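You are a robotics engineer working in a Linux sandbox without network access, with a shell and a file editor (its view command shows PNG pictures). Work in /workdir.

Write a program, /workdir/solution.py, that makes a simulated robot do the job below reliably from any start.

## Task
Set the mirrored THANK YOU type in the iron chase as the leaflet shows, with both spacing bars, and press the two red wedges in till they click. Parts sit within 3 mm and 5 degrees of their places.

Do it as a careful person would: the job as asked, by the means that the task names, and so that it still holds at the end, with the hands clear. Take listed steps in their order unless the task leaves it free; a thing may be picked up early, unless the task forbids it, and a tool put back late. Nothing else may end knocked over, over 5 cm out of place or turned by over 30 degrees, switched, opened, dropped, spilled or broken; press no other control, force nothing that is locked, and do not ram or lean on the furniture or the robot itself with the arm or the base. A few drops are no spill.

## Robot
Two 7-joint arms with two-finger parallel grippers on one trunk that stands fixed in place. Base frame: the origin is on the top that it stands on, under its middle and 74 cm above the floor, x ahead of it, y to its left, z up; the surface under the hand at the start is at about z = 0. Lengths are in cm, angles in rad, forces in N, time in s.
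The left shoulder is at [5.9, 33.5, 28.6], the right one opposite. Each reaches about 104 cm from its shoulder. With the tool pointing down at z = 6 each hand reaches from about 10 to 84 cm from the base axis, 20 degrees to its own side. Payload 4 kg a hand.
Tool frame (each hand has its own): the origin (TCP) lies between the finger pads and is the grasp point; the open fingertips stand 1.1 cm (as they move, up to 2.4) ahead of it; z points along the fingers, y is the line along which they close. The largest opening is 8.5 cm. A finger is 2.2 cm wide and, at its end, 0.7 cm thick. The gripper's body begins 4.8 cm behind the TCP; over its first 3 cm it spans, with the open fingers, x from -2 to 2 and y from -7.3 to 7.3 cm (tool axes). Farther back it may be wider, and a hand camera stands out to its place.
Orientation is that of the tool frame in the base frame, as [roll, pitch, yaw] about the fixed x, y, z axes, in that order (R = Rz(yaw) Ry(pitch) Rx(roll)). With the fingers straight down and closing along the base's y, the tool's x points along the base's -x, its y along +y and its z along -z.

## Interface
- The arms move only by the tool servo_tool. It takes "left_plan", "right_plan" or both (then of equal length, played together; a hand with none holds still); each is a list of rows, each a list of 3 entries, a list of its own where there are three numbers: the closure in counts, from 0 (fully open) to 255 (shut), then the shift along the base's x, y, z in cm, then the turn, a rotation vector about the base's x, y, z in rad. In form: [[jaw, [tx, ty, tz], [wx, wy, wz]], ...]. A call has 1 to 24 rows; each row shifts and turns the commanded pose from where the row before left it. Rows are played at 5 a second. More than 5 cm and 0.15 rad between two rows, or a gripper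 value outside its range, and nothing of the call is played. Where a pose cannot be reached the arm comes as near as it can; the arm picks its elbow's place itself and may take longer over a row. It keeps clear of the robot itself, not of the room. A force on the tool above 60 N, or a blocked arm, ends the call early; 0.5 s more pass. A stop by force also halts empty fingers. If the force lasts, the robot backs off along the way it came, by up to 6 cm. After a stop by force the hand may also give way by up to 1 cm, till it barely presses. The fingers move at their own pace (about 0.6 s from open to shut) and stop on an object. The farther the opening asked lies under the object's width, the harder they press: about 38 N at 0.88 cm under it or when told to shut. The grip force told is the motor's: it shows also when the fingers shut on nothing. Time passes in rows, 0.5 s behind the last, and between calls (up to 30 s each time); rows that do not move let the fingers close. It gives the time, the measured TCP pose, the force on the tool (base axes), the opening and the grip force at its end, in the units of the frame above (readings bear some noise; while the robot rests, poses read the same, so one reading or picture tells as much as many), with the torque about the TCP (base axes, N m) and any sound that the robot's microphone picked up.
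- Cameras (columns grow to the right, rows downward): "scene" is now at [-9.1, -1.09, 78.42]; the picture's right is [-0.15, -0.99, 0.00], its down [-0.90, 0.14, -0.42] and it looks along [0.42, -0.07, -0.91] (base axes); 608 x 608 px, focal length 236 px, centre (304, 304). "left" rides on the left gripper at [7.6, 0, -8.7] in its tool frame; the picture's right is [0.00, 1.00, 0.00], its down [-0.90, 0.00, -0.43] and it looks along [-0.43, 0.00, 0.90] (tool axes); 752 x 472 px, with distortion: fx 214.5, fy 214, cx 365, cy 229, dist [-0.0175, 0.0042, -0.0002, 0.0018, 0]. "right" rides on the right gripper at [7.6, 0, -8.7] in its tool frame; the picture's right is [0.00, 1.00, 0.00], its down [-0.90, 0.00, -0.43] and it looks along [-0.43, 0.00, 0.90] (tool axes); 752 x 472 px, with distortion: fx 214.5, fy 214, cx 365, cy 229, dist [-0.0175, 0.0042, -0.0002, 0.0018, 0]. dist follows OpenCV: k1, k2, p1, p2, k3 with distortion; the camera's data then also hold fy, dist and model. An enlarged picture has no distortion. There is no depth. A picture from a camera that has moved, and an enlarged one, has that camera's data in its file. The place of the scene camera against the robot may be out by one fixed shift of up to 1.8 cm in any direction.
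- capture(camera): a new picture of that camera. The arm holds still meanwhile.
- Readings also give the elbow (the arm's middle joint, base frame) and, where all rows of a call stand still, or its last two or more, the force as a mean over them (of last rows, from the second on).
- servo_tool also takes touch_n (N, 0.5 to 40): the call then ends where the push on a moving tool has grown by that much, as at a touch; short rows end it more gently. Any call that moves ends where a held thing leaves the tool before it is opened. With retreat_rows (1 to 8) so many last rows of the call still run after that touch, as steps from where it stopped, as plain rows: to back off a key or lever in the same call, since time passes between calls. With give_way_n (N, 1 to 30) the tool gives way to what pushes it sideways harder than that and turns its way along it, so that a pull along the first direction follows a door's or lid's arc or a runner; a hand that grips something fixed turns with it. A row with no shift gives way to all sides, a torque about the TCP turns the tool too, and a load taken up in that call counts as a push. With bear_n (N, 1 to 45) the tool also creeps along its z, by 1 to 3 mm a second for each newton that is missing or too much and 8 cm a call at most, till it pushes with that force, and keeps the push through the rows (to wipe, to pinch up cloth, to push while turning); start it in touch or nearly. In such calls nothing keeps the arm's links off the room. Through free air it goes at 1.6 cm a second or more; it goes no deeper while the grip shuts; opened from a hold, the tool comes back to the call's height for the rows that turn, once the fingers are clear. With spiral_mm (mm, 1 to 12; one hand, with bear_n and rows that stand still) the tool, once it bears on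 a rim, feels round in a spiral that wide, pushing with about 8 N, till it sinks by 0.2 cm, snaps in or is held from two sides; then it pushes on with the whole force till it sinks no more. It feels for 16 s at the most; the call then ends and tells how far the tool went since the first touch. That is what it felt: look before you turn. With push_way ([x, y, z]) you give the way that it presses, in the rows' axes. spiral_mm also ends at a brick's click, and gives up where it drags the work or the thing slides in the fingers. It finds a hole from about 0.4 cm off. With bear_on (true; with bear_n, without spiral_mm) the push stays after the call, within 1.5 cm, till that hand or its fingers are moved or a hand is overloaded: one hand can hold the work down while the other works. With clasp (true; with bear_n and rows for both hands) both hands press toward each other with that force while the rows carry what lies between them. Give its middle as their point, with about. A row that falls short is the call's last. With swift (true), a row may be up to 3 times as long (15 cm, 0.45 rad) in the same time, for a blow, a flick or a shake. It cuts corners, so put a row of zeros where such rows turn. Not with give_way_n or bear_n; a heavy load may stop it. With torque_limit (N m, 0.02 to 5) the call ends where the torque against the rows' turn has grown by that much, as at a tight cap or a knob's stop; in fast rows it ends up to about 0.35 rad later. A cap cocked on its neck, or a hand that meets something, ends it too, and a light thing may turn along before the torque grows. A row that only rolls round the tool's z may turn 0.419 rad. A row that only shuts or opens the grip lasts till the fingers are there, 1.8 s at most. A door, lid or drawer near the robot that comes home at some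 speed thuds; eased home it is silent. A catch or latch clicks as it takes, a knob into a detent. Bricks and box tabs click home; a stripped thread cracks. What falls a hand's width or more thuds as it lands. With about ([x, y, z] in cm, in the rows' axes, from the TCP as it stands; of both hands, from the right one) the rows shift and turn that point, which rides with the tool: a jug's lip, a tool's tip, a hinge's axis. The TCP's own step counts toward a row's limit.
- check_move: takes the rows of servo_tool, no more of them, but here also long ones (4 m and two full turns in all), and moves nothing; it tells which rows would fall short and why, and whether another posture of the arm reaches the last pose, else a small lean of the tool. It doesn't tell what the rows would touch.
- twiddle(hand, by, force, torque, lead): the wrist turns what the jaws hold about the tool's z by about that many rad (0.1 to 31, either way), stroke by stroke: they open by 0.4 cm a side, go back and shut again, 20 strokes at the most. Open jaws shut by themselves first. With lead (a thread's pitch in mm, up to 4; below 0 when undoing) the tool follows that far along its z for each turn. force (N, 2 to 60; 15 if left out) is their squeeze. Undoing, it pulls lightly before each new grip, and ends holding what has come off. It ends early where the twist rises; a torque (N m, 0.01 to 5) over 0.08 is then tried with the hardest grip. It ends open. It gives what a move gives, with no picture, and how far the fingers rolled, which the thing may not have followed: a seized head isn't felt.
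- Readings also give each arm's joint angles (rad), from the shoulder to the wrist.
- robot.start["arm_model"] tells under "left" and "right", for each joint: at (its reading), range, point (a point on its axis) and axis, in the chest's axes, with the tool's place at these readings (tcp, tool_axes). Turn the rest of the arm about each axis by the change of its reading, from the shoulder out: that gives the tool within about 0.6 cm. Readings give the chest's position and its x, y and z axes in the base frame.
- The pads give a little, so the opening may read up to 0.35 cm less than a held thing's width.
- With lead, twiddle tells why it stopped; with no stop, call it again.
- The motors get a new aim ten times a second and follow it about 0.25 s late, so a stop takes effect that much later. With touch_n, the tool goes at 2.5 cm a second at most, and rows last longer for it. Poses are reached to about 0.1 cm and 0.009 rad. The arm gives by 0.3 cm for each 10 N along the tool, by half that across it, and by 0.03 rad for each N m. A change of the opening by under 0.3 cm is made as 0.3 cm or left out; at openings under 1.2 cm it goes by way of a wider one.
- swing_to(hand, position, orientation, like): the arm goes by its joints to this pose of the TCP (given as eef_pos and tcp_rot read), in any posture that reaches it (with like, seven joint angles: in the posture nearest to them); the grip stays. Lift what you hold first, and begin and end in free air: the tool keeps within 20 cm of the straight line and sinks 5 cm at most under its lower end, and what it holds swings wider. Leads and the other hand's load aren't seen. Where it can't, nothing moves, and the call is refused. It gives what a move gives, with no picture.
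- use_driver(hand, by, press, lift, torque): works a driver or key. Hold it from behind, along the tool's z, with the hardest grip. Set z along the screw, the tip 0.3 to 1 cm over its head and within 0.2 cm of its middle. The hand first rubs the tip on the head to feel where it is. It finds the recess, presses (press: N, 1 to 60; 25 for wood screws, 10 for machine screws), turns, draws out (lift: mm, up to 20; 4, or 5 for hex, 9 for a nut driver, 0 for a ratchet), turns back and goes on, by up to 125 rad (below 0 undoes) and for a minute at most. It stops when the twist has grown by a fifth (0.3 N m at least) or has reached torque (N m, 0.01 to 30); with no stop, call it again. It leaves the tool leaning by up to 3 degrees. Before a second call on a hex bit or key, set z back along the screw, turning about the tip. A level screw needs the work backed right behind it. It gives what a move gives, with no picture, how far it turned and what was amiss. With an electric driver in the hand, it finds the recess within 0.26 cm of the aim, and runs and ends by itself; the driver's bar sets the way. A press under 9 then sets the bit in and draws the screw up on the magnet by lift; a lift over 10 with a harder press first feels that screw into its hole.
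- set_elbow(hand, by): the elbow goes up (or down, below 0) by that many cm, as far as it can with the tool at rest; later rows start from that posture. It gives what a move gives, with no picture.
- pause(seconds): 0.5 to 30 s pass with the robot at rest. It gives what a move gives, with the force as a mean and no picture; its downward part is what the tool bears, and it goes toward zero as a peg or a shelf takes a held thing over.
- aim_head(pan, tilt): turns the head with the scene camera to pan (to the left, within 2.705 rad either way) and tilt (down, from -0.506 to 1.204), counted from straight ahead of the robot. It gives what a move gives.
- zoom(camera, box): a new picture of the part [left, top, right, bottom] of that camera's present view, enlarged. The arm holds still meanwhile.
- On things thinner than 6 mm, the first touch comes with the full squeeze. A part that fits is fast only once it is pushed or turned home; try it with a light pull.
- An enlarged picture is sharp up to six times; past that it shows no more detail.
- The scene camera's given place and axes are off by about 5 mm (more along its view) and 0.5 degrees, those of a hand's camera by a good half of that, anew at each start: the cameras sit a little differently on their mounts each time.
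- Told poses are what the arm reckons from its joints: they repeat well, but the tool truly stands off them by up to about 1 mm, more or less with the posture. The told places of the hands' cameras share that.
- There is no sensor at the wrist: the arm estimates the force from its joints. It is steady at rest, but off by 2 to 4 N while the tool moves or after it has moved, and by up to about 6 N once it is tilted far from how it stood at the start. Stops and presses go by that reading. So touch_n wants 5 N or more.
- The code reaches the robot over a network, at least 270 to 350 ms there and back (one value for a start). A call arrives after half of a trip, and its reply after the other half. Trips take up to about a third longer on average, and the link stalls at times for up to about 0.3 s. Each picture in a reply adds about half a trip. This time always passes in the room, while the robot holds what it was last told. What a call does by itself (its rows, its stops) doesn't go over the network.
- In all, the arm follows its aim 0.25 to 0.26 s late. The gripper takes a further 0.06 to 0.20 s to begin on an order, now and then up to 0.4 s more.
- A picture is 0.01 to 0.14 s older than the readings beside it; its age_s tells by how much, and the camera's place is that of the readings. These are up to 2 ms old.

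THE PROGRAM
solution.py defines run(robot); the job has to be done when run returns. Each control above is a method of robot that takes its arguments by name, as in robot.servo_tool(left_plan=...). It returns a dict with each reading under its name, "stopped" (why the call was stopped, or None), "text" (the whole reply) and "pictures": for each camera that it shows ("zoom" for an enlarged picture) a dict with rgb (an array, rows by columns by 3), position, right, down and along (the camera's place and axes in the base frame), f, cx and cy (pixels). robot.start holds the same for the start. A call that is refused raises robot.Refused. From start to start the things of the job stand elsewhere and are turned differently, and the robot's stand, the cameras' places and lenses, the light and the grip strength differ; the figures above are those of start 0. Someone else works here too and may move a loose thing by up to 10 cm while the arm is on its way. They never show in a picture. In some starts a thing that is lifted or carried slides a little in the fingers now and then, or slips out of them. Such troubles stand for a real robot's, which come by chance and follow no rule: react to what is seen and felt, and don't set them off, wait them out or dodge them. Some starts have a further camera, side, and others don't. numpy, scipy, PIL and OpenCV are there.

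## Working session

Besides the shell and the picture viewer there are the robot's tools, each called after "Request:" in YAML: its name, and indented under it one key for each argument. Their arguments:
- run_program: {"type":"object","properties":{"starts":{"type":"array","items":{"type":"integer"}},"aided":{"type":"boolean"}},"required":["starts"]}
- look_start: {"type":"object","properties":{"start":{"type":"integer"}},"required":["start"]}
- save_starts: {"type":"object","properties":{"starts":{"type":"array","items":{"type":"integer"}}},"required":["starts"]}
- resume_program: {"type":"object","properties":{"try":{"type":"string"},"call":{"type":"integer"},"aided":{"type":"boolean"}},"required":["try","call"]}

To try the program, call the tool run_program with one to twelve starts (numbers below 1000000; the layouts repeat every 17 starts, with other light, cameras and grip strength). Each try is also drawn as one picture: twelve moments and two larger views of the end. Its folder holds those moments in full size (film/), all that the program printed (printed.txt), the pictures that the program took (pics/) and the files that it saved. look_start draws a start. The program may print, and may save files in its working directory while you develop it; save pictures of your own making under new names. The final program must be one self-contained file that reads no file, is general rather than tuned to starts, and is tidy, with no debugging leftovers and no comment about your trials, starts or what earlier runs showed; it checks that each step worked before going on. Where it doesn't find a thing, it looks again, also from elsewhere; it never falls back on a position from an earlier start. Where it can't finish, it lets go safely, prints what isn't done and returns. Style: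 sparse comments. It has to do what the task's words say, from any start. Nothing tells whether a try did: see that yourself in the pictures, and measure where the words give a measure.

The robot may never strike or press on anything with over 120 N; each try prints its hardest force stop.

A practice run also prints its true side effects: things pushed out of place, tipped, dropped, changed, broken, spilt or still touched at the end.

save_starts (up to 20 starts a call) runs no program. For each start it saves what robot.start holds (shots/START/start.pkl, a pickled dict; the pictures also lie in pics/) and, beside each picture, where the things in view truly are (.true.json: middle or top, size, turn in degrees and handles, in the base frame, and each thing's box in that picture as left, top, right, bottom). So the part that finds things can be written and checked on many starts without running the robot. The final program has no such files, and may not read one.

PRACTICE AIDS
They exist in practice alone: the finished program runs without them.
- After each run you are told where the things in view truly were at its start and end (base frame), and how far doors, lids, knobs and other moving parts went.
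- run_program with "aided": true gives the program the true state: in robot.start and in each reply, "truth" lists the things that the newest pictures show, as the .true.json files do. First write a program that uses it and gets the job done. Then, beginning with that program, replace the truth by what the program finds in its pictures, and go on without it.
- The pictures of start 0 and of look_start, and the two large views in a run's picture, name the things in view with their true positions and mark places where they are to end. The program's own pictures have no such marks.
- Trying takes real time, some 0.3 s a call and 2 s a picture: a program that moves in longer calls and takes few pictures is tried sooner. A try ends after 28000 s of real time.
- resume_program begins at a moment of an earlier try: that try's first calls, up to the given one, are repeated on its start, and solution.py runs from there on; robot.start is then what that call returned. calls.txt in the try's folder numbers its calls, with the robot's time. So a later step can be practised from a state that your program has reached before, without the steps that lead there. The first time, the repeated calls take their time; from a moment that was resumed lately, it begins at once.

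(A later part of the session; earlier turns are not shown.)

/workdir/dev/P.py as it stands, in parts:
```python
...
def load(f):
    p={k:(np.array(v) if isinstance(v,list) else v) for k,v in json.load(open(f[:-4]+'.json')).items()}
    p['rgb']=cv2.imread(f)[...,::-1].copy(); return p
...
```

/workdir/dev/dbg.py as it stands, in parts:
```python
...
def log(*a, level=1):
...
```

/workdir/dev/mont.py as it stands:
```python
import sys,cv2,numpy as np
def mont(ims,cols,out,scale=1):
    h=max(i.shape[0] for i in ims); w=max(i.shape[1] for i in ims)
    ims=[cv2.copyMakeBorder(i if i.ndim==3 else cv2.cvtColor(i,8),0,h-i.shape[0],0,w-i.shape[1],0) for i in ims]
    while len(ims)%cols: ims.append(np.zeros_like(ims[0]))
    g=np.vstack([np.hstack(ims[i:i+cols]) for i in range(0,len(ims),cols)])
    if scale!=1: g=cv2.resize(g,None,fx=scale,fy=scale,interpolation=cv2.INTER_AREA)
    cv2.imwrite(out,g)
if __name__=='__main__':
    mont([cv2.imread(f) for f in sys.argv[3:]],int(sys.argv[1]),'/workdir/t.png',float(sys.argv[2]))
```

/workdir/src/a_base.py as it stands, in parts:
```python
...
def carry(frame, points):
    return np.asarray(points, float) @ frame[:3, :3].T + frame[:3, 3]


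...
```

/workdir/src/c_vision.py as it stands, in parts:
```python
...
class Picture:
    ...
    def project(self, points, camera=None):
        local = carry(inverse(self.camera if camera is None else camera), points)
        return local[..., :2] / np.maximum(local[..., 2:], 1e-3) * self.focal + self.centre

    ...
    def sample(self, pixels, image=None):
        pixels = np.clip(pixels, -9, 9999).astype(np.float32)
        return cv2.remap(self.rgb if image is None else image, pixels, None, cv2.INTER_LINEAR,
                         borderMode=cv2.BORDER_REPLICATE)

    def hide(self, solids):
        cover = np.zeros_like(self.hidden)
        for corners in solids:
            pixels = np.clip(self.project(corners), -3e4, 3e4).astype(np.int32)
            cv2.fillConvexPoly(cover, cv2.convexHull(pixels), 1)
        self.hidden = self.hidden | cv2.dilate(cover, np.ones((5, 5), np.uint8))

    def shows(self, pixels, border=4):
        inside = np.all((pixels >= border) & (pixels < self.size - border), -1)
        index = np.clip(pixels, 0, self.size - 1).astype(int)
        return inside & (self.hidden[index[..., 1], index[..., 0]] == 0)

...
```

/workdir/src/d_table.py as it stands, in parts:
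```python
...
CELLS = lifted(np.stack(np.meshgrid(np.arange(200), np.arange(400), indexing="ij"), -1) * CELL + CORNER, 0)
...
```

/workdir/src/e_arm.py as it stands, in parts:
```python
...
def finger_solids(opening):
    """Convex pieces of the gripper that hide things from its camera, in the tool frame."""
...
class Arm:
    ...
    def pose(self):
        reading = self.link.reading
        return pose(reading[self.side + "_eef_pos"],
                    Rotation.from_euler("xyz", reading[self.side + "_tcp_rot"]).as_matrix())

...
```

```bash
cd /workdir/dev && cat > c1.py <<'E'
from P import *
import glob
def undist(d):
    K=np.array([[d['f'],0,d['cx']-.5],[0,d.get('fy',d['f']),d['cy']-.5],[0,0,1]])
    return d
rows=[]
for s in sorted(int(x) for x in os.listdir('/workdir/shots')):
    st=pickle.load(open(f'/workdir/shots/{s}/start.pkl','rb'))
    things={}
    for c in('scene','left','right'):
        for t in json.load(open(f'/workdir/shots/{s}/pics/000_{c}.true.json'))['things']: things[(t['name'],tuple(t['centre']))]=t
    parts=[t for t in things.values() if any(k in t['name'] for k in('block','bar','wedge','chase'))]
    near=np.zeros(CELLS.shape[:2],bool); on=near.copy()
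    for t in parts:
        d=np.linalg.norm(CELLS[...,:2]-t['centre'][:2],axis=-1); near|=d<12; on|=d<max(t['size'][:2])*.7+2.5
    tab=near&~on&(CELLS[...,0]<52)&(CELLS[...,0]>0)
    row=dict(s=s)
    for c in('scene','left','right'):
        p=Picture(st['pictures'][c])
        if c!='scene':
            tool=pose(st[c+'_eef_pos'],Rotation.from_euler('xyz',st[c+'_tcp_rot']).as_matrix())
            p.hide([carry(tool,x) for x in finger_solids(8.52)])
            fin=p.rgb[400:465,100:200].reshape(-1,3).tolist()+p.rgb[400:465,550:650].reshape(-1,3).tolist()+p.rgb[410:465,310:430].reshape(-1,3).tolist()
            row[c+'_fin']=np.mean(fin,0)
        px=p.project(CELLS); col=p.sample(px,cv2.GaussianBlur(p.rgb,(0,0),.8)); ok=tab&p.shows(px)
        v=col[ok]
        row[c+'_tab']=v
    rows.append(row)
pickle.dump(rows,open('/tmp/cast.pkl','wb'))
def ch(v): l=np.log(v+12); return np.stack([l[...,0]-l[...,1],l[...,2]-l[...,1]],-1)
for r in rows:
    o=f"{r['s']:4d}"
    for c in('scene','left','right'):
        v=r[c+'_tab']; w=v[(v.max(1)<200)&(v.max(1)>50)] if len(v) else v
        o+=f" | {c[0]} n{len(v):5d} "
        o+= ("G%4.0f"%np.median(v[:,1]) if len(v) else "     ")+(" %5.2f %5.2f"%tuple(np.median(ch(w),0)) if len(w)>200 else " "*12)
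        if c!='scene': f=r[c+'_fin']; o+=" fin %3.0f %5.2f %5.2f"%(f[1],*np.log(f[[0,2]]/f[1]))
    print(o)
E
python3 c1.py
```

```text
   0 | s n 6137 G 194 -0.14 -0.22 | l n 3311 G 213 -0.13 -0.22 fin  27  0.10 -0.19 | r n 2533 G 155 -0.11 -0.18 fin  18  0.03 -0.18
   1 | s n 5999 G 181 -0.13 -0.19 | l n 3376 G 225 -0.12 -0.23 fin  37  0.13 -0.17 | r n 2182 G 200 -0.24 -0.17 fin  45 -0.07 -0.05
   2 | s n 5407 G 125 -0.11 -0.28 | l n 5070 G 209 -0.08 -0.28 fin  50  0.14 -0.22 | r n 2625 G 155 -0.12 -0.27 fin  38  0.09 -0.18
   3 | s n 5065 G 222 -0.17 -0.16 | l n 4426 G 236 -0.14 -0.20 fin  65  0.08 -0.10 | r n 2546 G 213 -0.13 -0.19 fin  46  0.05 -0.08
   4 | s n 4535 G 147 -0.09 -0.22 | l n 2392 G 175  0.06 -0.33 fin  44  0.33 -0.29 | r n 2118 G 136 -0.08 -0.21 fin  32  0.11 -0.11
   5 | s n 5394 G  99 -0.17 -0.17 | l n 3385 G 141 -0.16 -0.16 fin  35  0.06 -0.06 | r n 3076 G 153 -0.16 -0.15 fin  49  0.03 -0.03
   6 | s n 5395 G 120 -0.17 -0.16 | l n 2144 G 150 -0.20 -0.15 fin  32  0.02 -0.07 | r n 3689 G 169 -0.18 -0.13 fin  46  0.01 -0.03
   7 | s n 5166 G 158  0.04 -0.07 | l n 4190 G 186 -0.20 -0.16 fin  37 -0.00 -0.06 | r n 3230 G 175 -0.16 -0.19 fin  29  0.05 -0.10
   8 | s n 5752 G 165 -0.14 -0.22 | l n 3913 G 237 -0.16 -0.21 fin  42  0.08 -0.17 | r n 2690 G 217 -0.13 -0.20 fin  42  0.04 -0.12
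   9 | s n 5087 G 181 -0.14 -0.19 | l n 4837 G 254 -0.11 -0.26 fin  48  0.11 -0.17 | r n 3452 G 217 -0.13 -0.25 fin  34  0.06 -0.16
  10 | s n 6075 G 189 -0.15 -0.22 | l n 2505 G 224 -0.13 -0.25 fin  44  0.07 -0.17 | r n 2219 G 166 -0.13 -0.20 fin  30  0.05 -0.16
  11 | s n 4879 G 160 -0.13 -0.22 | l n 3800 G 206 -0.12 -0.21 fin  41  0.11 -0.14 | r n 2433 G 230 -0.10 -0.25 fin  38  0.11 -0.17
  12 | s n 5338 G 218 -0.11 -0.25 | l n 1819 G 215 -0.10 -0.24 fin  50  0.07 -0.12 | r n 1894 G 218 -0.12 -0.22 fin  46  0.07 -0.11
  13 | s n 3849 G 165 -0.08 -0.20 | l n 2254 G 204 -0.14 -0.20 fin  31  0.09 -0.15 | r n 1140 G 181 -0.12 -0.18 fin  42  0.06 -0.09
  14 | s n 5546 G 121 -0.16 -0.21 | l n 4547 G 164 -0.15 -0.20 fin  49  0.07 -0.13 | r n 2416 G 172 -0.17 -0.15 fin  39  0.03 -0.05
  15 | s n 5108 G 157 -0.12 -0.19 | l n 2640 G 202 -0.14 -0.22 fin  49  0.08 -0.15 | r n 2971 G 165 -0.23 -0.14 fin  39 -0.10 -0.03
  16 | s n 4981 G 195 -0.11 -0.20 | l n 2962 G 233 -0.13 -0.26 fin  35  0.10 -0.19 | r n 2161 G 177 -0.09 -0.18 fin  30  0.07 -0.16
  17 | s n 6154 G 150 -0.09 -0.25 | l n 2688 G 195 -0.10 -0.25 fin  55  0.10 -0.12 | r n 2014 G 164 -0.11 -0.24 fin  47  0.07 -0.11
  18 | s n 5997 G 105 -0.18 -0.20 | l n 2790 G 148 -0.17 -0.21 fin  35  0.08 -0.16 | r n 3250 G 110 -0.20 -0.18 fin  39 -0.00 -0.05
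  19 | s n 5399 G 183 -0.01 -0.19 | l n 4309 G 206 -0.12 -0.21 fin  26  0.16 -0.22 | r n 2096 G 212 -0.12 -0.20 fin  37  0.06 -0.13
  20 | s n 5070 G 120 -0.08 -0.23 | l n 3713 G 190 -0.10 -0.25 fin  34  0.13 -0.18 | r n 2626 G 165 -0.09 -0.24 fin  45  0.11 -0.15
  21 | s n 4535 G 192 -0.16 -0.17 | l n 1189 G 237             fin  44  0.08 -0.14 | r n 1300 G 224             fin  56  0.00 -0.03
  22 | s n 5394 G 119 -0.14 -0.17 | l n 3404 G 160 -0.13 -0.19 fin  32  0.09 -0.11 | r n 2764 G 152 -0.11 -0.19 fin  37  0.07 -0.10
  23 | s n 6395 G 179 -0.15 -0.14 | l n 3628 G 143 -0.17 -0.19 fin  33  0.06 -0.13 | r n 4161 G 194 -0.16 -0.21 fin  47  0.04 -0.09
  24 | s n 5166 G  98 -0.14 -0.16 | l n 3852 G 171 -0.15 -0.17 fin  47  0.07 -0.08 | r n 2240 G 139 -0.20 -0.16 fin  38  0.02 -0.04
  25 | s n 5752 G 175 -0.16 -0.23 | l n 4676 G 225 -0.13 -0.27 fin  45  0.10 -0.22 | r n 2531 G 226 -0.18 -0.24 fin  44 -0.00 -0.15
  26 | s n 5087 G 148 -0.01 -0.31 | l n 4900 G 226 -0.11 -0.28 fin  36  0.12 -0.22 | r n 3319 G 206 -0.12 -0.29 fin  45  0.08 -0.20
  27 | s n 6070 G 169 -0.11 -0.25 | l n 1347 G 150 -0.14 -0.23 fin  30  0.05 -0.22 | r n 4562 G 217 -0.14 -0.24 fin  29  0.06 -0.16
  28 | s n 4864 G 157 -0.16 -0.11 | l n 3447 G 213 -0.17 -0.15 fin  39  0.07 -0.09 | r n 2054 G 215 -0.13 -0.18 fin  31  0.09 -0.13
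  29 | s n 5338 G 167 -0.14 -0.22 | l n 1748 G 204 -0.16 -0.17 fin  52  0.04 -0.07 | r n 1805 G 215 -0.12 -0.21 fin  35  0.07 -0.13
  30 | s n 3849 G 206 -0.15 -0.23 | l n 1183 G 187 -0.13 -0.18 fin  41  0.03 -0.15 | r n 1704 G 199 -0.16 -0.19 fin  47  0.02 -0.12
  31 | s n 5539 G 137 -0.15 -0.24 | l n 4600 G 148 -0.16 -0.19 fin  35  0.05 -0.17 | r n 2261 G 213 -0.14 -0.25 fin  41  0.03 -0.20
  32 | s n 5108 G 139 -0.12 -0.23 | l n 2806 G 194 -0.12 -0.25 fin  31  0.09 -0.19 | r n 2386 G 169 -0.10 -0.23 fin  22  0.11 -0.19
  33 | s n 4989 G 146 -0.11 -0.19 | l n 2920 G 218 -0.07 -0.27 fin  35  0.17 -0.22 | r n 1388 G 219             fin  45  0.10 -0.16
  34 | s n 6137 G 154 -0.04 -0.29 | l n 3372 G 220 -0.08 -0.28 fin  32  0.15 -0.22 | r n 2547 G 196 -0.10 -0.25 fin  30  0.06 -0.18
  35 | s n 5999 G 157 -0.14 -0.18 | l n 2519 G 240             fin  57  0.01 -0.09 | r n 3748 G 173 -0.18 -0.18 fin  32  0.01 -0.08
  36 | s n 5399 G 198 -0.14 -0.24 | l n 5091 G 198 -0.16 -0.23 fin  28  0.08 -0.21 | r n 2165 G 203 -0.18 -0.24 fin  36  0.00 -0.20
  71 | s n 5070 G 179 -0.17 -0.17 | l n 4071 G 219 -0.37 -0.10 fin  37 -0.23  0.01 | r n 2308 G 201 -0.13 -0.19 fin  37  0.03 -0.15
 100 | s n 5108 G 130 -0.11 -0.28 | l n 2926 G 180 -0.09 -0.23 fin  30  0.14 -0.24 | r n 2691 G 177 -0.08 -0.20 fin  43  0.10 -0.07
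 101 | s n 4981 G 121 -0.15 -0.20 | l n 3093 G 198 -0.12 -0.17 fin  44  0.10 -0.10 | r n 2611 G 174 -0.09 -0.19 fin  41  0.12 -0.11
 102 | s n 6137 G 134 -0.10 -0.28 | l n 2685 G 202 -0.05 -0.32 fin  34  0.23 -0.28 | r n 1935 G 132 -0.08 -0.25 fin  33  0.11 -0.15
 103 | s n 5999 G 190 -0.20 -0.21 | l n 3166 G 185 -0.16 -0.25 fin  28  0.09 -0.18 | r n 2509 G 209 -0.19 -0.26 fin  35  0.00 -0.14
 104 | s n 5407 G 189 -0.06 -0.27 | l n 5063 G 169 -0.10 -0.21 fin  24  0.12 -0.20 | r n 1792 G 179 -0.07 -0.26 fin  28  0.10 -0.25
 105 | s n 5070 G  76 -0.11 -0.13 | l n 3566 G 162 -0.17 -0.15 fin  43  0.08 -0.07 | r n 2297 G 143 -0.16 -0.16 fin  41  0.06 -0.07
 106 | s n 4535 G 132 -0.19 -0.28 | l n 2743 G 174 -0.15 -0.26 fin  33  0.10 -0.23 | r n 2477 G 164 -0.11 -0.26 fin  45  0.09 -0.14
 107 | s n 5394 G 157 -0.17 -0.18 | l n 1832 G 172 -0.16 -0.21 fin  34  0.05 -0.15 | r n 2501 G 174 -0.16 -0.20 fin  40  0.03 -0.11
 108 | s n 6385 G  97 -0.08 -0.28 | l n 2443 G 153 -0.11 -0.24 fin  30  0.14 -0.18 | r n 4262 G 157 -0.10 -0.27 fin  35  0.09 -0.19
 109 | s n 5166 G 145 -0.07 -0.19 | l n 4378 G 172 -0.16 -0.20 fin  29  0.05 -0.14 | r n 1922 G 145 -0.13 -0.21 fin  45  0.06 -0.13
 110 | s n 5751 G 139 -0.18 -0.20 | l n 4907 G 163 -0.11 -0.20 fin  37  0.12 -0.16 | r n 2783 G 173 -0.06 -0.30 fin  35  0.16 -0.28
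 111 | s n 5097 G 137 -0.20 -0.19 | l n 4652 G 217 -0.20 -0.19 fin  51  0.03 -0.08 | r n 3714 G 162 -0.14 -0.19 fin  31  0.07 -0.10
 112 | s n 6070 G 170 -0.21 -0.18 | l n 3020 G 168 -0.11 -0.20 fin  22  0.09 -0.22 | r n 1926 G 187 -0.10 -0.24 fin  42  0.09 -0.18
 113 | s n 4864 G 124 -0.25 -0.15 | l n 3521 G 175 -0.21 -0.14 fin  35  0.06 -0.08 | r n 2071 G 160 -0.21 -0.13 fin  31 -0.03 -0.07
 114 | s n 5338 G  81 -0.13 -0.28 | l n 2007 G 184 -0.13 -0.29 fin  40  0.12 -0.25 | r n 1485 G 170 -0.12 -0.28 fin  41  0.08 -0.20
 115 | s n 3849 G 133 -0.14 -0.17 | l n 1965 G 184 -0.17 -0.18 fin  30  0.04 -0.14 | r n 1411 G 173 -0.17 -0.18 fin  41  0.02 -0.10
 116 | s n 5539 G 175 -0.07 -0.21 | l n 4535 G 207 -0.13 -0.24 fin  46  0.09 -0.14 | r n 2315 G 216 -0.16 -0.16 fin  48 -0.01 -0.07
 117 | s n 5104 G 136 -0.13 -0.27 | l n 2881 G 185 -0.13 -0.24 fin  28  0.08 -0.21 | r n 2448 G 195 -0.08 -0.26 fin  34  0.10 -0.18
 118 | s n 4981 G 153 -0.14 -0.21 | l n 2669 G 201 -0.13 -0.26 fin  33  0.08 -0.22 | r n 2361 G 190 -0.11 -0.25 fin  33  0.06 -0.20
 119 | s n 6137 G 119 -0.16 -0.26 | l n 3141 G 204 -0.09 -0.29 fin  32  0.17 -0.26 | r n 2096 G 168 -0.06 -0.30 fin  42  0.13 -0.20
 120 | s n 5999 G 172 -0.17 -0.14 | l n 3448 G 172 -0.16 -0.17 fin  26  0.08 -0.12 | r n 2278 G 162 -0.25 -0.15 fin  31 -0.08 -0.02
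 121 | s n 5407 G 139 -0.12 -0.21 | l n 4288 G 173 -0.14 -0.19 fin  28  0.12 -0.18 | r n 2238 G 206 -0.16 -0.20 fin  42  0.04 -0.11
 122 | s n 5070 G 103 -0.09 -0.24 | l n 4239 G 151 -0.06 -0.26 fin  30  0.19 -0.23 | r n 2875 G 169 -0.12 -0.24 fin  33  0.09 -0.14
 123 | s n 4535 G 181 -0.18 -0.21 | l n 2621 G 221 -0.20 -0.24 fin  44  0.04 -0.14 | r n 2544 G 159 -0.21 -0.21 fin  35 -0.00 -0.10
 124 | s n 5394 G 177 -0.04 -0.28 | l n 4692 G 162 -0.12 -0.20 fin  25  0.09 -0.15 | r n 2274 G 179 -0.13 -0.22 fin  34  0.05 -0.16
 125 | s n 6395 G 108 -0.13 -0.25 | l n 2233 G 151 -0.14 -0.26 fin  44  0.09 -0.16 | r n 4525 G 149 -0.15 -0.26 fin  49  0.05 -0.14
 126 | s n 5166 G 155 -0.13 -0.19 | l n 3986 G 188 -0.13 -0.20 fin  31  0.09 -0.13 | r n 2134 G 175 -0.12 -0.24 fin  47  0.08 -0.16
 127 | s n 5752 G 120 -0.15 -0.22 | l n 4389 G 187 -0.10 -0.23 fin  35  0.16 -0.25 | r n 2983 G 201 -0.16 -0.22 fin  53  0.03 -0.13
 128 | s n 5087 G 127 -0.18 -0.19 | l n 2971 G 164 -0.18 -0.15 fin  34  0.03 -0.07 | r n 3685 G 204 -0.18 -0.21 fin  46  0.03 -0.09
 129 | s n 6075 G  96 -0.17 -0.22 | l n 2841 G 198 -0.17 -0.21 fin  53  0.05 -0.11 | r n 2441 G 162 -0.18 -0.21 fin  33 -0.00 -0.10
 130 | s n 4879 G 212 -0.12 -0.14 | l n 3484 G 194 -0.15 -0.15 fin  24  0.14 -0.13 | r n 2545 G 253 -0.21 -0.17 fin  37 -0.01 -0.08
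 131 | s n 5338 G 117 -0.15 -0.21 | l n 1723 G 181 -0.14 -0.17 fin  37  0.07 -0.14 | r n 1675 G 172 -0.13 -0.19 fin  46  0.05 -0.11
 132 | s n 3849 G  97 -0.15 -0.25 | l n 1929 G 184 -0.12 -0.25 fin  46  0.09 -0.20 | r n 1568 G 165 -0.14 -0.24 fin  36  0.04 -0.14
 133 | s n 5546 G 111 -0.10 -0.28 | l n 4474 G 155 -0.07 -0.26 fin  38  0.16 -0.21 | r n 2427 G 179 -0.10 -0.25 fin  35  0.08 -0.18
 134 | s n 5108 G 207 -0.13 -0.19 | l n 2883 G 214 -0.13 -0.19 fin  28  0.12 -0.17 | r n 2417 G 228 -0.11 -0.19 fin  36  0.10 -0.11
 135 | s n 4981 G 139 -0.13 -0.23 | l n 3212 G 212 -0.11 -0.25 fin  27  0.13 -0.22 | r n 2119 G 176 -0.12 -0.19 fin  39  0.05 -0.13
 136 | s n 6137 G 184 -0.13 -0.28 | l n 2232 G 178 -0.08 -0.20 fin  30  0.12 -0.24 | r n 2058 G 205 -0.09 -0.28 fin  46  0.09 -0.16
 137 | s n 5999 G 154 -0.14 -0.20 | l n 4309 G 141 -0.05 -0.28 fin  24  0.24 -0.29 | r n 3658 G 152 -0.09 -0.28 fin  27  0.14 -0.18
 138 | s n 5399 G  94 -0.18 -0.17 | l n 4277 G 142 -0.17 -0.16 fin  31  0.06 -0.14 | r n 2582 G 157 -0.14 -0.20 fin  34  0.07 -0.15
 139 | s n 5065 G 104 -0.10 -0.17 | l n 3636 G 170 -0.13 -0.19 fin  30  0.14 -0.15 | r n 2519 G 156 -0.14 -0.17 fin  40  0.08 -0.10
 140 | s n 4535 G 180 -0.09 -0.22 | l n 2678 G 223 -0.12 -0.24 fin  37  0.11 -0.18 | r n 1805 G 207 -0.16 -0.23 fin  30  0.02 -0.15
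 141 | s n 5394 G 129 -0.19 -0.19 | l n 3024 G 199 -0.17 -0.19 fin  44  0.03 -0.07 | r n 2902 G 169 -0.15 -0.17 fin  44  0.03 -0.06
 142 | s n 6385 G 166 -0.17 -0.18 | l n 4635 G 190 -0.12 -0.23 fin  25  0.13 -0.19 | r n 2967 G 166 -0.08 -0.19 fin  31  0.09 -0.15
 143 | s n 5172 G  90 -0.16 -0.14 | l n 4206 G 147 -0.19 -0.19 fin  42  0.01 -0.07 | r n 1980 G 121 -0.20 -0.19 fin  38 -0.01 -0.12
 144 | s n 5752 G 160 -0.12 -0.20 | l n 3916 G 221 -0.16 -0.17 fin  38  0.07 -0.12 | r n 3189 G 197 -0.16 -0.16 fin  36  0.01 -0.09
 145 | s n 5097 G 137 -0.06 -0.23 | l n 4085 G 210 -0.17 -0.17 fin  52  0.05 -0.07 | r n 3239 G 160 -0.18 -0.14 fin  39  0.02 -0.05
 146 | s n 6075 G 235 -0.20 -0.22 | l n 3172 G 213 -0.16 -0.21 fin  25  0.10 -0.22 | r n 2192 G 220 -0.24 -0.18 fin  41 -0.04 -0.11
 147 | s n 4879 G 108 -0.18 -0.23 | l n 3450 G 182 -0.13 -0.25 fin  33  0.13 -0.20 | r n 2567 G 159 -0.15 -0.23 fin  31  0.07 -0.15
 148 | s n 5338 G  97 -0.32 -0.13 | l n 1724 G 189 -0.14 -0.20 fin  50  0.08 -0.15 | r n 1717 G 159 -0.12 -0.23 fin  35  0.08 -0.12
 149 | s n 3847 G 119 -0.10 -0.31 | l n  924 G 166 -0.07 -0.27 fin  25  0.16 -0.33 | r n 1495 G 132 -0.08 -0.26 fin  26  0.11 -0.22
 150 | s n 5539 G 161 -0.16 -0.18 | l n 4690 G 212 -0.13 -0.20 fin  54  0.07 -0.09 | r n 2364 G 183 -0.16 -0.18 fin  46  0.03 -0.08
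 151 | s n 5108 G 144 -0.16 -0.24 | l n 2898 G 212 -0.14 -0.25 fin  45  0.10 -0.16 | r n 2244 G 152 -0.14 -0.20 fin  35  0.06 -0.13
 152 | s n 4981 G 177 -0.13 -0.21 | l n 3019 G 191 -0.12 -0.19 fin  30  0.09 -0.18 | r n 2876 G 185 -0.14 -0.18 fin  23  0.03 -0.12
 153 | s n 6137 G 198 -0.18 -0.17 | l n 2863 G 200 -0.18 -0.16 fin  33  0.04 -0.09 | r n 2052 G 223 -0.17 -0.16 fin  43 -0.04 -0.05
 154 | s n 5999 G 137 -0.11 -0.27 | l n 2707 G 185 -0.07 -0.32 fin  54  0.10 -0.19 | r n 2367 G 156 -0.07 -0.30 fin  35  0.14 -0.19
 155 | s n 5407 G 108 -0.17 -0.25 | l n 5056 G 182 -0.13 -0.24 fin  43  0.09 -0.17 | r n 2033 G 135 -0.13 -0.27 fin  28  0.08 -0.20
 156 | s n 5065 G 142 -0.10 -0.20 | l n 3656 G 222 -0.16 -0.21 fin  39  0.08 -0.16 | r n 2705 G 167  0.50 -0.56 fin  23  0.91 -0.73
 157 | s n 4535 G 172 -0.16 -0.23 | l n 3459 G 194 -0.13 -0.24 fin  37  0.11 -0.18 | r n 1440 G 181 -0.09 -0.24 fin  40  0.11 -0.17
 158 | s n 5394 G 133 -0.19 -0.19 | l n 3122 G 161 -0.10 -0.22 fin  34  0.12 -0.20 | r n 3022 G 164 -0.12 -0.24 fin  29  0.08 -0.16
 159 | s n 5402 G 140 -0.19 -0.14 | l n 2929 G 105 -0.13 -0.22 fin  27  0.08 -0.13 | r n 3613 G 130 -0.14 -0.20 fin  36  0.05 -0.09
 160 | s n 5166 G 135 -0.01 -0.17 | l n 4398 G 184 -0.24 -0.17 fin  38 -0.05 -0.08 | r n 2022 G 164 -0.20 -0.18 fin  46 -0.03 -0.10
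 161 | s n 5752 G  96 -0.10 -0.24 | l n 4062 G 179 -0.10 -0.27 fin  59  0.11 -0.20 | r n 2162 G 146 -0.09 -0.31 fin  49  0.10 -0.20
 162 | s n 5097 G  94 -0.11 -0.25 | l n 4975 G 191 -0.10 -0.21 fin  46  0.11 -0.15 | r n 3714 G 195 -0.16 -0.22 fin  38  0.03 -0.11
 163 | s n 6075 G 202 -0.13 -0.19 | l n 2952 G 236             fin  38  0.08 -0.18 | r n 2106 G 227             fin  50  0.03 -0.13
 164 | s n 4864 G 133 -0.16 -0.20 | l n 3421 G 192 -0.14 -0.23 fin  31  0.13 -0.20 | r n 2032 G 240 -0.16 -0.25 fin  40  0.06 -0.22
 165 | s n 5338 G 209 -0.09 -0.20 | l n 2263 G 214 -0.15 -0.18 fin  29  0.07 -0.18 | r n 2122 G 201 -0.22 -0.13 fin  44 -0.08 -0.06
 166 | s n 3849 G 114 -0.14 -0.24 | l n 1929 G 179 -0.13 -0.21 fin  54  0.06 -0.10 | r n 1488 G 148 -0.11 -0.29 fin  41  0.08 -0.15
 167 | s n 5546 G 133 -0.16 -0.16 | l n 4443 G 167 -0.16 -0.12 fin  40  0.05 -0.02 | r n 2420 G 188 -0.15 -0.13 fin  35  0.04 -0.05
 168 | s n 5108 G 116 -0.14 -0.22 | l n 3603 G 186 -0.14 -0.19 fin  31  0.09 -0.13 | r n 3003 G 172 -0.12 -0.20 fin  35  0.07 -0.12
 169 | s n 4981 G 127 -0.13 -0.22 | l n 2864 G 194 -0.15 -0.24 fin  42  0.05 -0.13 | r n 1977 G 180 -0.19 -0.16 fin  45 -0.01 -0.06
 170 | s n 6137 G 173 -0.17 -0.08 | l n 2980 G 195 -0.10 -0.15 fin  31  0.16 -0.13 | r n 2457 G 219 -0.14 -0.13 fin  30  0.01 -0.05
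 171 | s n 5999 G 145 -0.16 -0.18 | l n 3448 G 169 -0.16 -0.17 fin  35  0.09 -0.09 | r n 2702 G 173 -0.16 -0.19 fin  39  0.04 -0.08
 172 | s n 5407 G 108 -0.10 -0.24 | l n 4331 G 192 -0.13 -0.21 fin  45  0.12 -0.15 | r n 2916 G 208 -0.11 -0.26 fin  49  0.08 -0.14
 173 | s n 5065 G 142 -0.15 -0.18 | l n 3553 G 192 -0.16 -0.16 fin  41  0.09 -0.12 | r n 2745 G 136 -0.19 -0.18 fin  28  0.04 -0.09
 174 | s n 4535 G 186 -0.12 -0.27 | l n 2378 G 186 -0.13 -0.29 fin  33  0.10 -0.22 | r n 3036 G 203 -0.05 -0.35 fin  30  0.18 -0.29
 175 | s n 5394 G 180 -0.16 -0.20 | l n 2742 G 191 -0.14 -0.20 fin  27  0.06 -0.15 | r n 2903 G 201 -0.13 -0.22 fin  34  0.07 -0.13
 176 | s n 6395 G 182 -0.15 -0.20 | l n 2340 G 171 -0.16 -0.20 fin  28  0.07 -0.15 | r n 4320 G 147 -0.10 -0.22 fin  29  0.12 -0.16
 177 | s n 5166 G 108  0.08 -0.21 | l n 4775 G 158 -0.11 -0.21 fin  41  0.12 -0.13 | r n 2080 G 155 -0.11 -0.21 fin  38  0.09 -0.15
 178 | s n 5752 G 201 -0.09 -0.25 | l n 4161 G 161 -0.06 -0.22 fin  26  0.17 -0.23 | r n 3528 G 196 -0.05 -0.27 fin  25  0.16 -0.27
 179 | s n 5097 G 201 -0.07 -0.16 | l n 4803 G 219 -0.15 -0.21 fin  39  0.09 -0.13 | r n 3477 G 200 -0.16 -0.20 fin  28  0.04 -0.12
 180 | s n 6075 G 124 -0.18 -0.18 | l n 1719 G 193 -0.13 -0.23 fin  31  0.13 -0.17 | r n 2855 G 174 -0.18 -0.18 fin  45  0.02 -0.06
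 181 | s n 4879 G  96 -0.14 -0.20 | l n 3721 G 140 -0.16 -0.20 fin  37  0.08 -0.12 | r n 2439 G 153 -0.16 -0.21 fin  38  0.05 -0.12
 182 | s n 5338 G 129 -0.10 -0.29 | l n 2070 G 212 -0.12 -0.28 fin  47  0.10 -0.23 | r n 1675 G 205 -0.11 -0.28 fin  50  0.08 -0.16
 183 | s n 3849 G 110 -0.13 -0.26 | l n  646 G 183 -0.04 -0.24 fin  51  0.16 -0.23 | r n 2034 G 166 -0.08 -0.25 fin  49  0.09 -0.20
 184 | s n 5546 G 110 -0.16 -0.19 | l n 4604 G 165 -0.22 -0.17 fin  40 -0.01 -0.07 | r n 2264 G 213 -0.16 -0.20 fin  49  0.03 -0.13
 185 | s n 5104 G 144 -0.17 -0.19 | l n 2153 G 168 -0.16 -0.17 fin  32  0.07 -0.11 | r n 2486 G 143 -0.15 -0.16 fin  15  0.06 -0.09
 186 | s n 4981 G 113 -0.19 -0.22 | l n 3099 G 212 -0.15 -0.23 fin  33  0.09 -0.18 | r n 2810 G 166 -0.20 -0.19 fin  32 -0.04 -0.08
 187 | s n 6154 G 195 -0.19 -0.16 | l n 2860 G 197 -0.19 -0.17 fin  25  0.00 -0.13 | r n 1944 G 204 -0.17 -0.21 fin  33 -0.01 -0.17
 188 | s n 5999 G 115 -0.17 -0.25 | l n 2854 G 165 -0.14 -0.27 fin  39  0.09 -0.21 | r n 2362 G 150 -0.14 -0.28 fin  32  0.05 -0.18
 189 | s n 5399 G 158 -0.11 -0.29 | l n 4954 G 184 -0.10 -0.25 fin  32  0.11 -0.25 | r n 2149 G 178 -0.06 -0.26 fin  33  0.13 -0.26
 190 | s n 5065 G 175 -0.14 -0.24 | l n 4064 G 193 -0.11 -0.27 fin  43  0.09 -0.19 | r n 2434 G 201 -0.10 -0.27 fin  52  0.10 -0.20
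 191 | s n 4535 G 139 -0.15 -0.26 | l n 2624 G 187 -0.10 -0.27 fin  30  0.19 -0.24 | r n 1336 G 167 -0.12 -0.24 fin  40  0.07 -0.17
 192 | s n 5394 G 116 -0.16 -0.21 | l n 2392 G 203 -0.13 -0.24 fin  48  0.07 -0.14 | r n 2925 G 208 -0.13 -0.21 fin  59  0.05 -0.08
 193 | s n 5402 G 147 -0.08 -0.27 | l n 4004 G 161 -0.11 -0.27 fin  38  0.13 -0.17 | r n 2927 G 168 -0.03 -0.28 fin  36  0.19 -0.24
 194 | s n 5166 G 221  0.05 -0.21 | l n 4107 G 239 -0.12 -0.29 fin  43  0.09 -0.16 | r n 1902 G 216             fin  39  0.11 -0.17
 195 | s n 5752 G 158 -0.15 -0.18 | l n 4433 G 213 -0.12 -0.22 fin  35  0.11 -0.19 | r n 2821 G 220 -0.11 -0.23 fin  48  0.06 -0.13
 196 | s n 5097 G  97 -0.10 -0.24 | l n 4986 G 183 -0.16 -0.18 fin  44  0.08 -0.14 | r n 3155 G 195 -0.15 -0.20 fin  46  0.06 -0.10
 197 | s n 6070 G 133 -0.21 -0.21 | l n 2592 G 178 -0.17 -0.20 fin  31  0.05 -0.20 | r n 4331 G 184 -0.17 -0.20 fin  39  0.02 -0.12
 198 | s n 4864 G 111 -0.12 -0.26 | l n 3379 G 170 -0.13 -0.25 fin  33  0.11 -0.20 | r n 2571 G 165 -0.12 -0.26 fin  34  0.08 -0.21
```

```bash
cd /workdir/dev && python3 - <<'E'
from P import *
ims=[cv2.imread(f'/workdir/shots/{s}/pics/000_{c}.png') for s,c in ((156,'right'),(156,'left'),(71,'left'),(4,'left'),(148,'scene'),(177,'scene'))]
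mont(ims,2,'/workdir/t.png',0.85)
E
```

```text
(no output)
```

View /workdir/t.png

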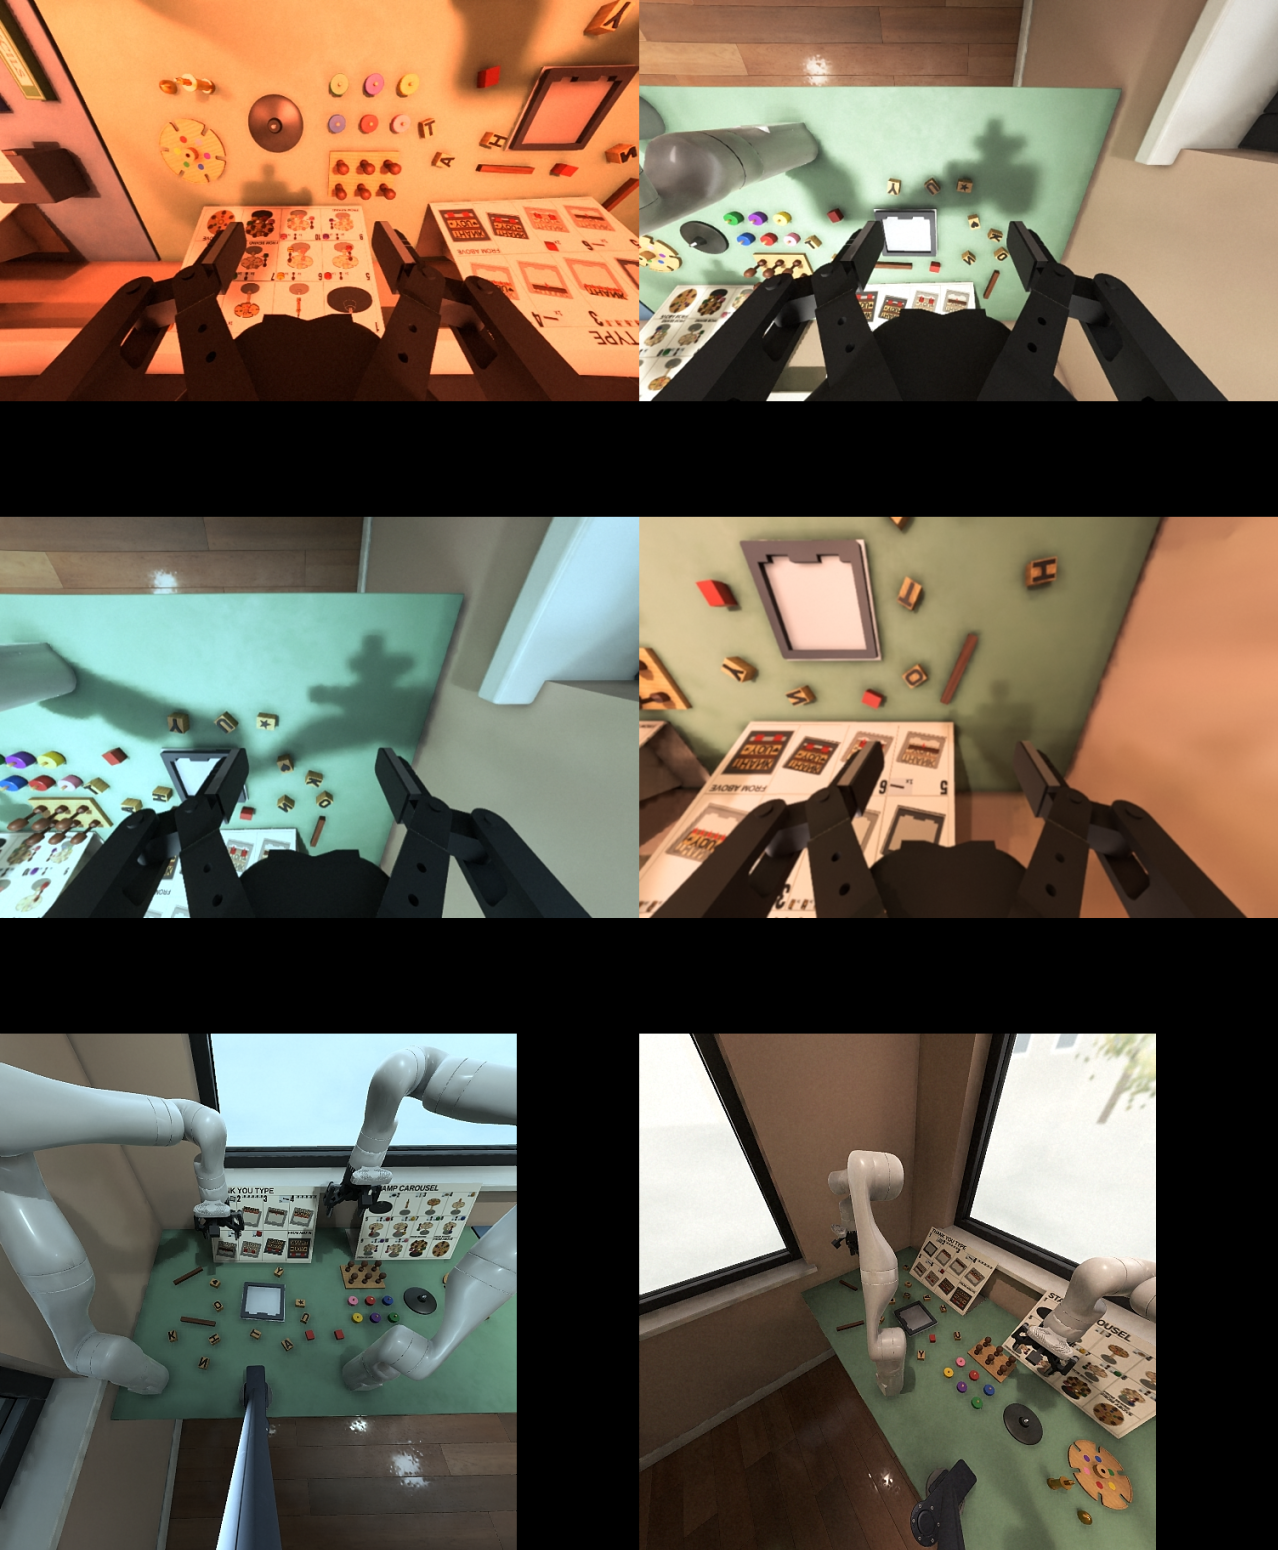

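```bash
cd /workdir/dev && cat > c2.py <<'E'
from P import *
rows={r['s']:r for r in pickle.load(open('/tmp/cast.pkl','rb'))}
ims=[]
def scat(v,title):
    im=np.full((512,512,3),255,np.uint8)
    cv2.line(im,(0,511),(511,0),(200,200,200),1)
    for c,col in((0,(0,0,255)),(2,(255,0,0))):
        im[np.int32(511-2*v[:,c]),np.int32(2*v[:,1])]=col
    cv2.putText(im,title,(10,30),0,.8,(0,0,0),2); return im
for s,c in((156,'right'),(71,'left'),(156,'left'),(9,'left'),(4,'left'),(148,'scene')):
    im=cv2.GaussianBlur(cv2.imread(f'/workdir/shots/{s}/pics/000_{c}.png')[...,::-1].astype(np.float32),(0,0),1.0)
    ims.append(scat(im.reshape(-1,3)[::7],f'{s} {c}'))
mont(ims,3,'/workdir/t.png',1)
E
python3 c2.py
```

```text
(no output)
```

View /workdir/t.png

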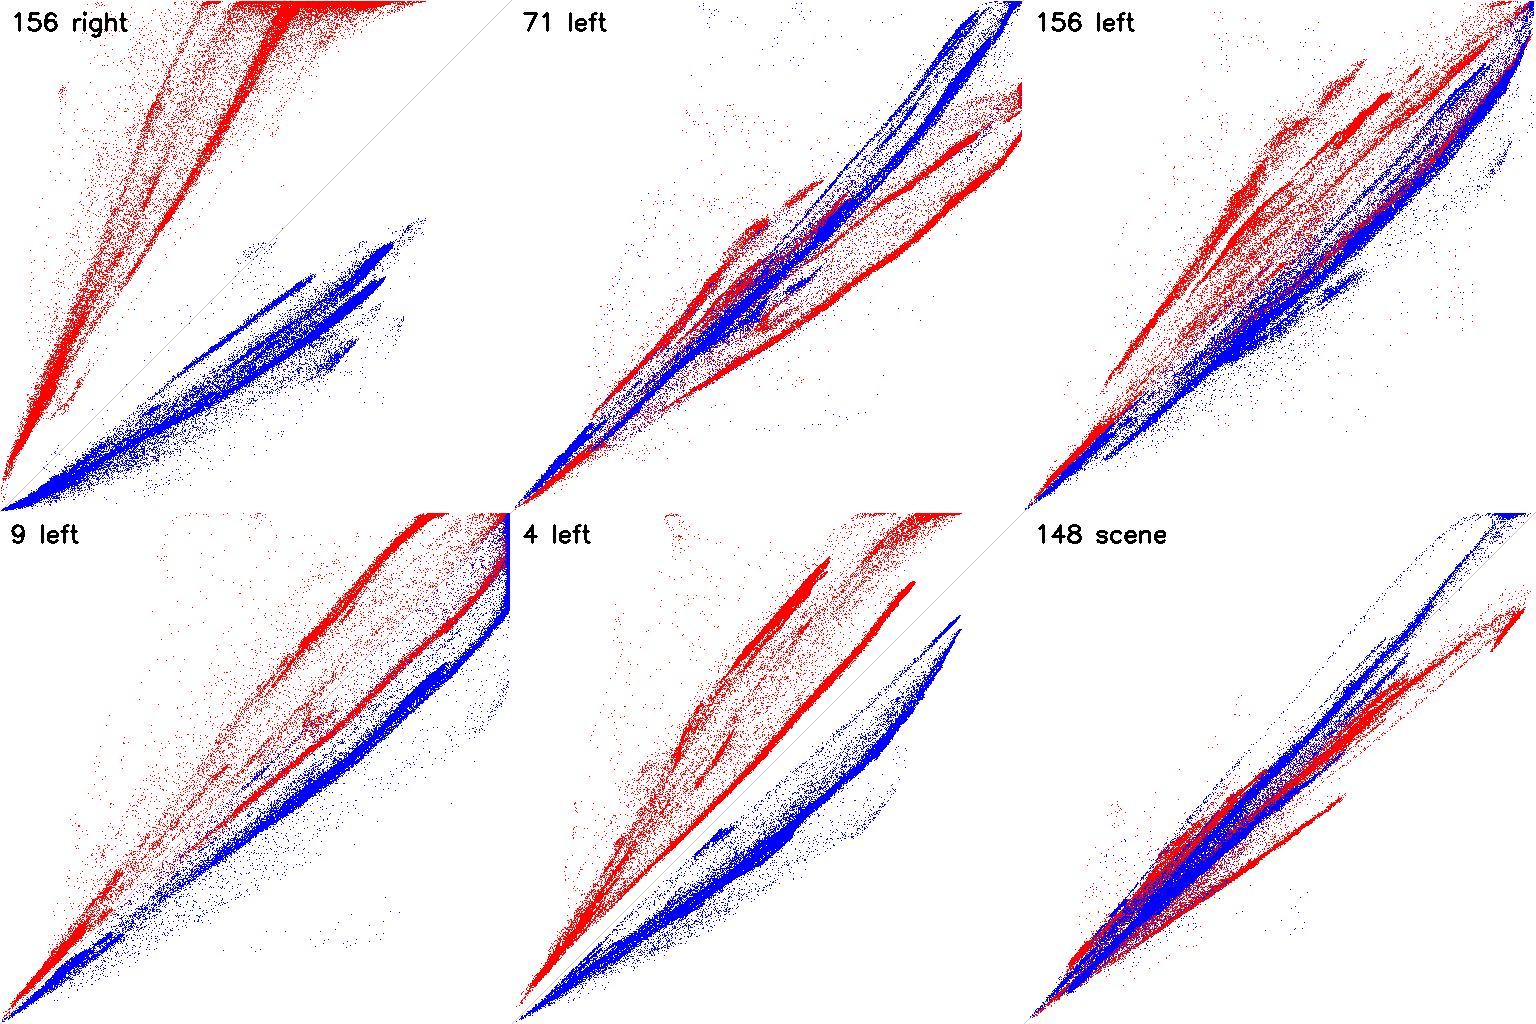

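```bash
cd /workdir/dev && cat > c3.py <<'E'
from P import *
def est(p,lo=70,hi=90):
    px=p.project(CELLS[30:120]); col=p.sample(px,cv2.GaussianBlur(p.rgb,(0,0),.8))
    ok=p.shows(px)&(col.max(-1)<245)&(col[...,1]>50)
    l=np.log(col[ok]+4); g=l@[-.7,1,-.3]
    a,b=np.percentile(g,(lo,hi)); m=l[(g>=a)&(g<=b)]
    return np.median(m-m[:,1:2],0)[[0,2]],ok.sum()
R=[]
for s in sorted(int(x) for x in os.listdir('/workdir/shots')):
    st=pickle.load(open(f'/workdir/shots/{s}/start.pkl','rb'))
    for c in('scene','left','right'):
        p=Picture(st['pictures'][c]); f=np.full(2,np.nan)
        if c!='scene':
            tool=pose(st[c+'_eef_pos'],Rotation.from_euler('xyz',st[c+'_tcp_rot']).as_matrix())
            p.hide([carry(tool,x) for x in finger_solids(8.52)])
            fin=np.concatenate([p.rgb[400:465,a:b].reshape(-1,3) for a,b in((100,200),(550,650),(310,430))]).mean(0)+4
            f=np.log(fin[[0,2]]/fin[1])
        t,n=est(p); t2,_=est(p,50,70)
        R.append((s,c,*t,*f,n,*t2))
pickle.dump(R,open('/tmp/est.pkl','wb'))
for c in('scene','left','right'):
    A=np.array([r[2:] for r in R if r[1]==c]); S=np.array([r[0] for r in R if r[1]==c])
    print(c,'table med',np.median(A[:,:2],0),'mad',1.48*np.median(abs(A[:,:2]-np.median(A[:,:2],0)),0),'n min',A[:,4].min(),'band diff',np.percentile(A[:,:2]-A[:,5:7],[0,5,50,95,100],axis=0).T)
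    if c!='scene':
        D=A[:,:2]-A[:,2:4]; print(' t-f',np.median(D,0),D.std(0),'worst',[(int(S[i]),D[i].round(2).tolist()) for i in np.argsort(-abs(D-np.median(D,0)).max(1))[:5]])
    print(' outliers',[(int(S[i]),A[i,:2].round(2).tolist()) for i in np.argsort(-abs(A[:,:2]-np.median(A[:,:2],0)).max(1))[:7]])
E
python3 c3.py
```

```text
scene table med [-0.16 -0.23] mad [0.04 0.05] n min 22589.0 band diff [[-0.06 -0.03 -0.02 -0.01 -0.01]
 [-0.06 -0.05 -0.02 -0.01 -0.  ]]
 outliers [(148, [-0.35, -0.14]), (170, [-0.18, -0.09]), (26, [-0.02, -0.36]), (113, [-0.28, -0.16]), (124, [-0.05, -0.26]), (34, [-0.05, -0.31]), (149, [-0.11, -0.33])]
left table med [-0.14 -0.23] mad [0.04 0.05] n min 3973.0 band diff [[-0.05 -0.04 -0.02 -0.01 -0.  ]
 [-0.08 -0.07 -0.04 -0.02 -0.01]]
 t-f [-0.23 -0.09] [0.02 0.03] worst [(165, [-0.2, 0.0]), (17, [-0.2, -0.16]), (134, [-0.22, -0.02]), (19, [-0.26, -0.02]), (154, [-0.16, -0.14])]
 outliers [(71, [-0.4, -0.11]), (4, [0.07, -0.35]), (160, [-0.25, -0.18]), (114, [-0.14, -0.33]), (102, [-0.06, -0.33]), (149, [-0.09, -0.33]), (167, [-0.18, -0.13])]
right table med [-0.15 -0.22] mad [0.04 0.05] n min 4189.0 band diff [[-0.04 -0.03 -0.01 -0.01 -0.01]
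 [-0.05 -0.04 -0.02 -0.01 -0.  ]]
 t-f [-0.2  -0.11] [0.02 0.03] worst [(156, [-0.3, -0.03]), (100, [-0.18, -0.18]), (102, [-0.21, -0.18]), (4, [-0.19, -0.18]), (17, [-0.19, -0.18])]
 outliers [(156, [0.52, -0.61]), (174, [-0.05, -0.35]), (119, [-0.07, -0.35]), (120, [-0.26, -0.14]), (161, [-0.09, -0.34]), (15, [-0.26, -0.16]), (193, [-0.04, -0.32])]
```

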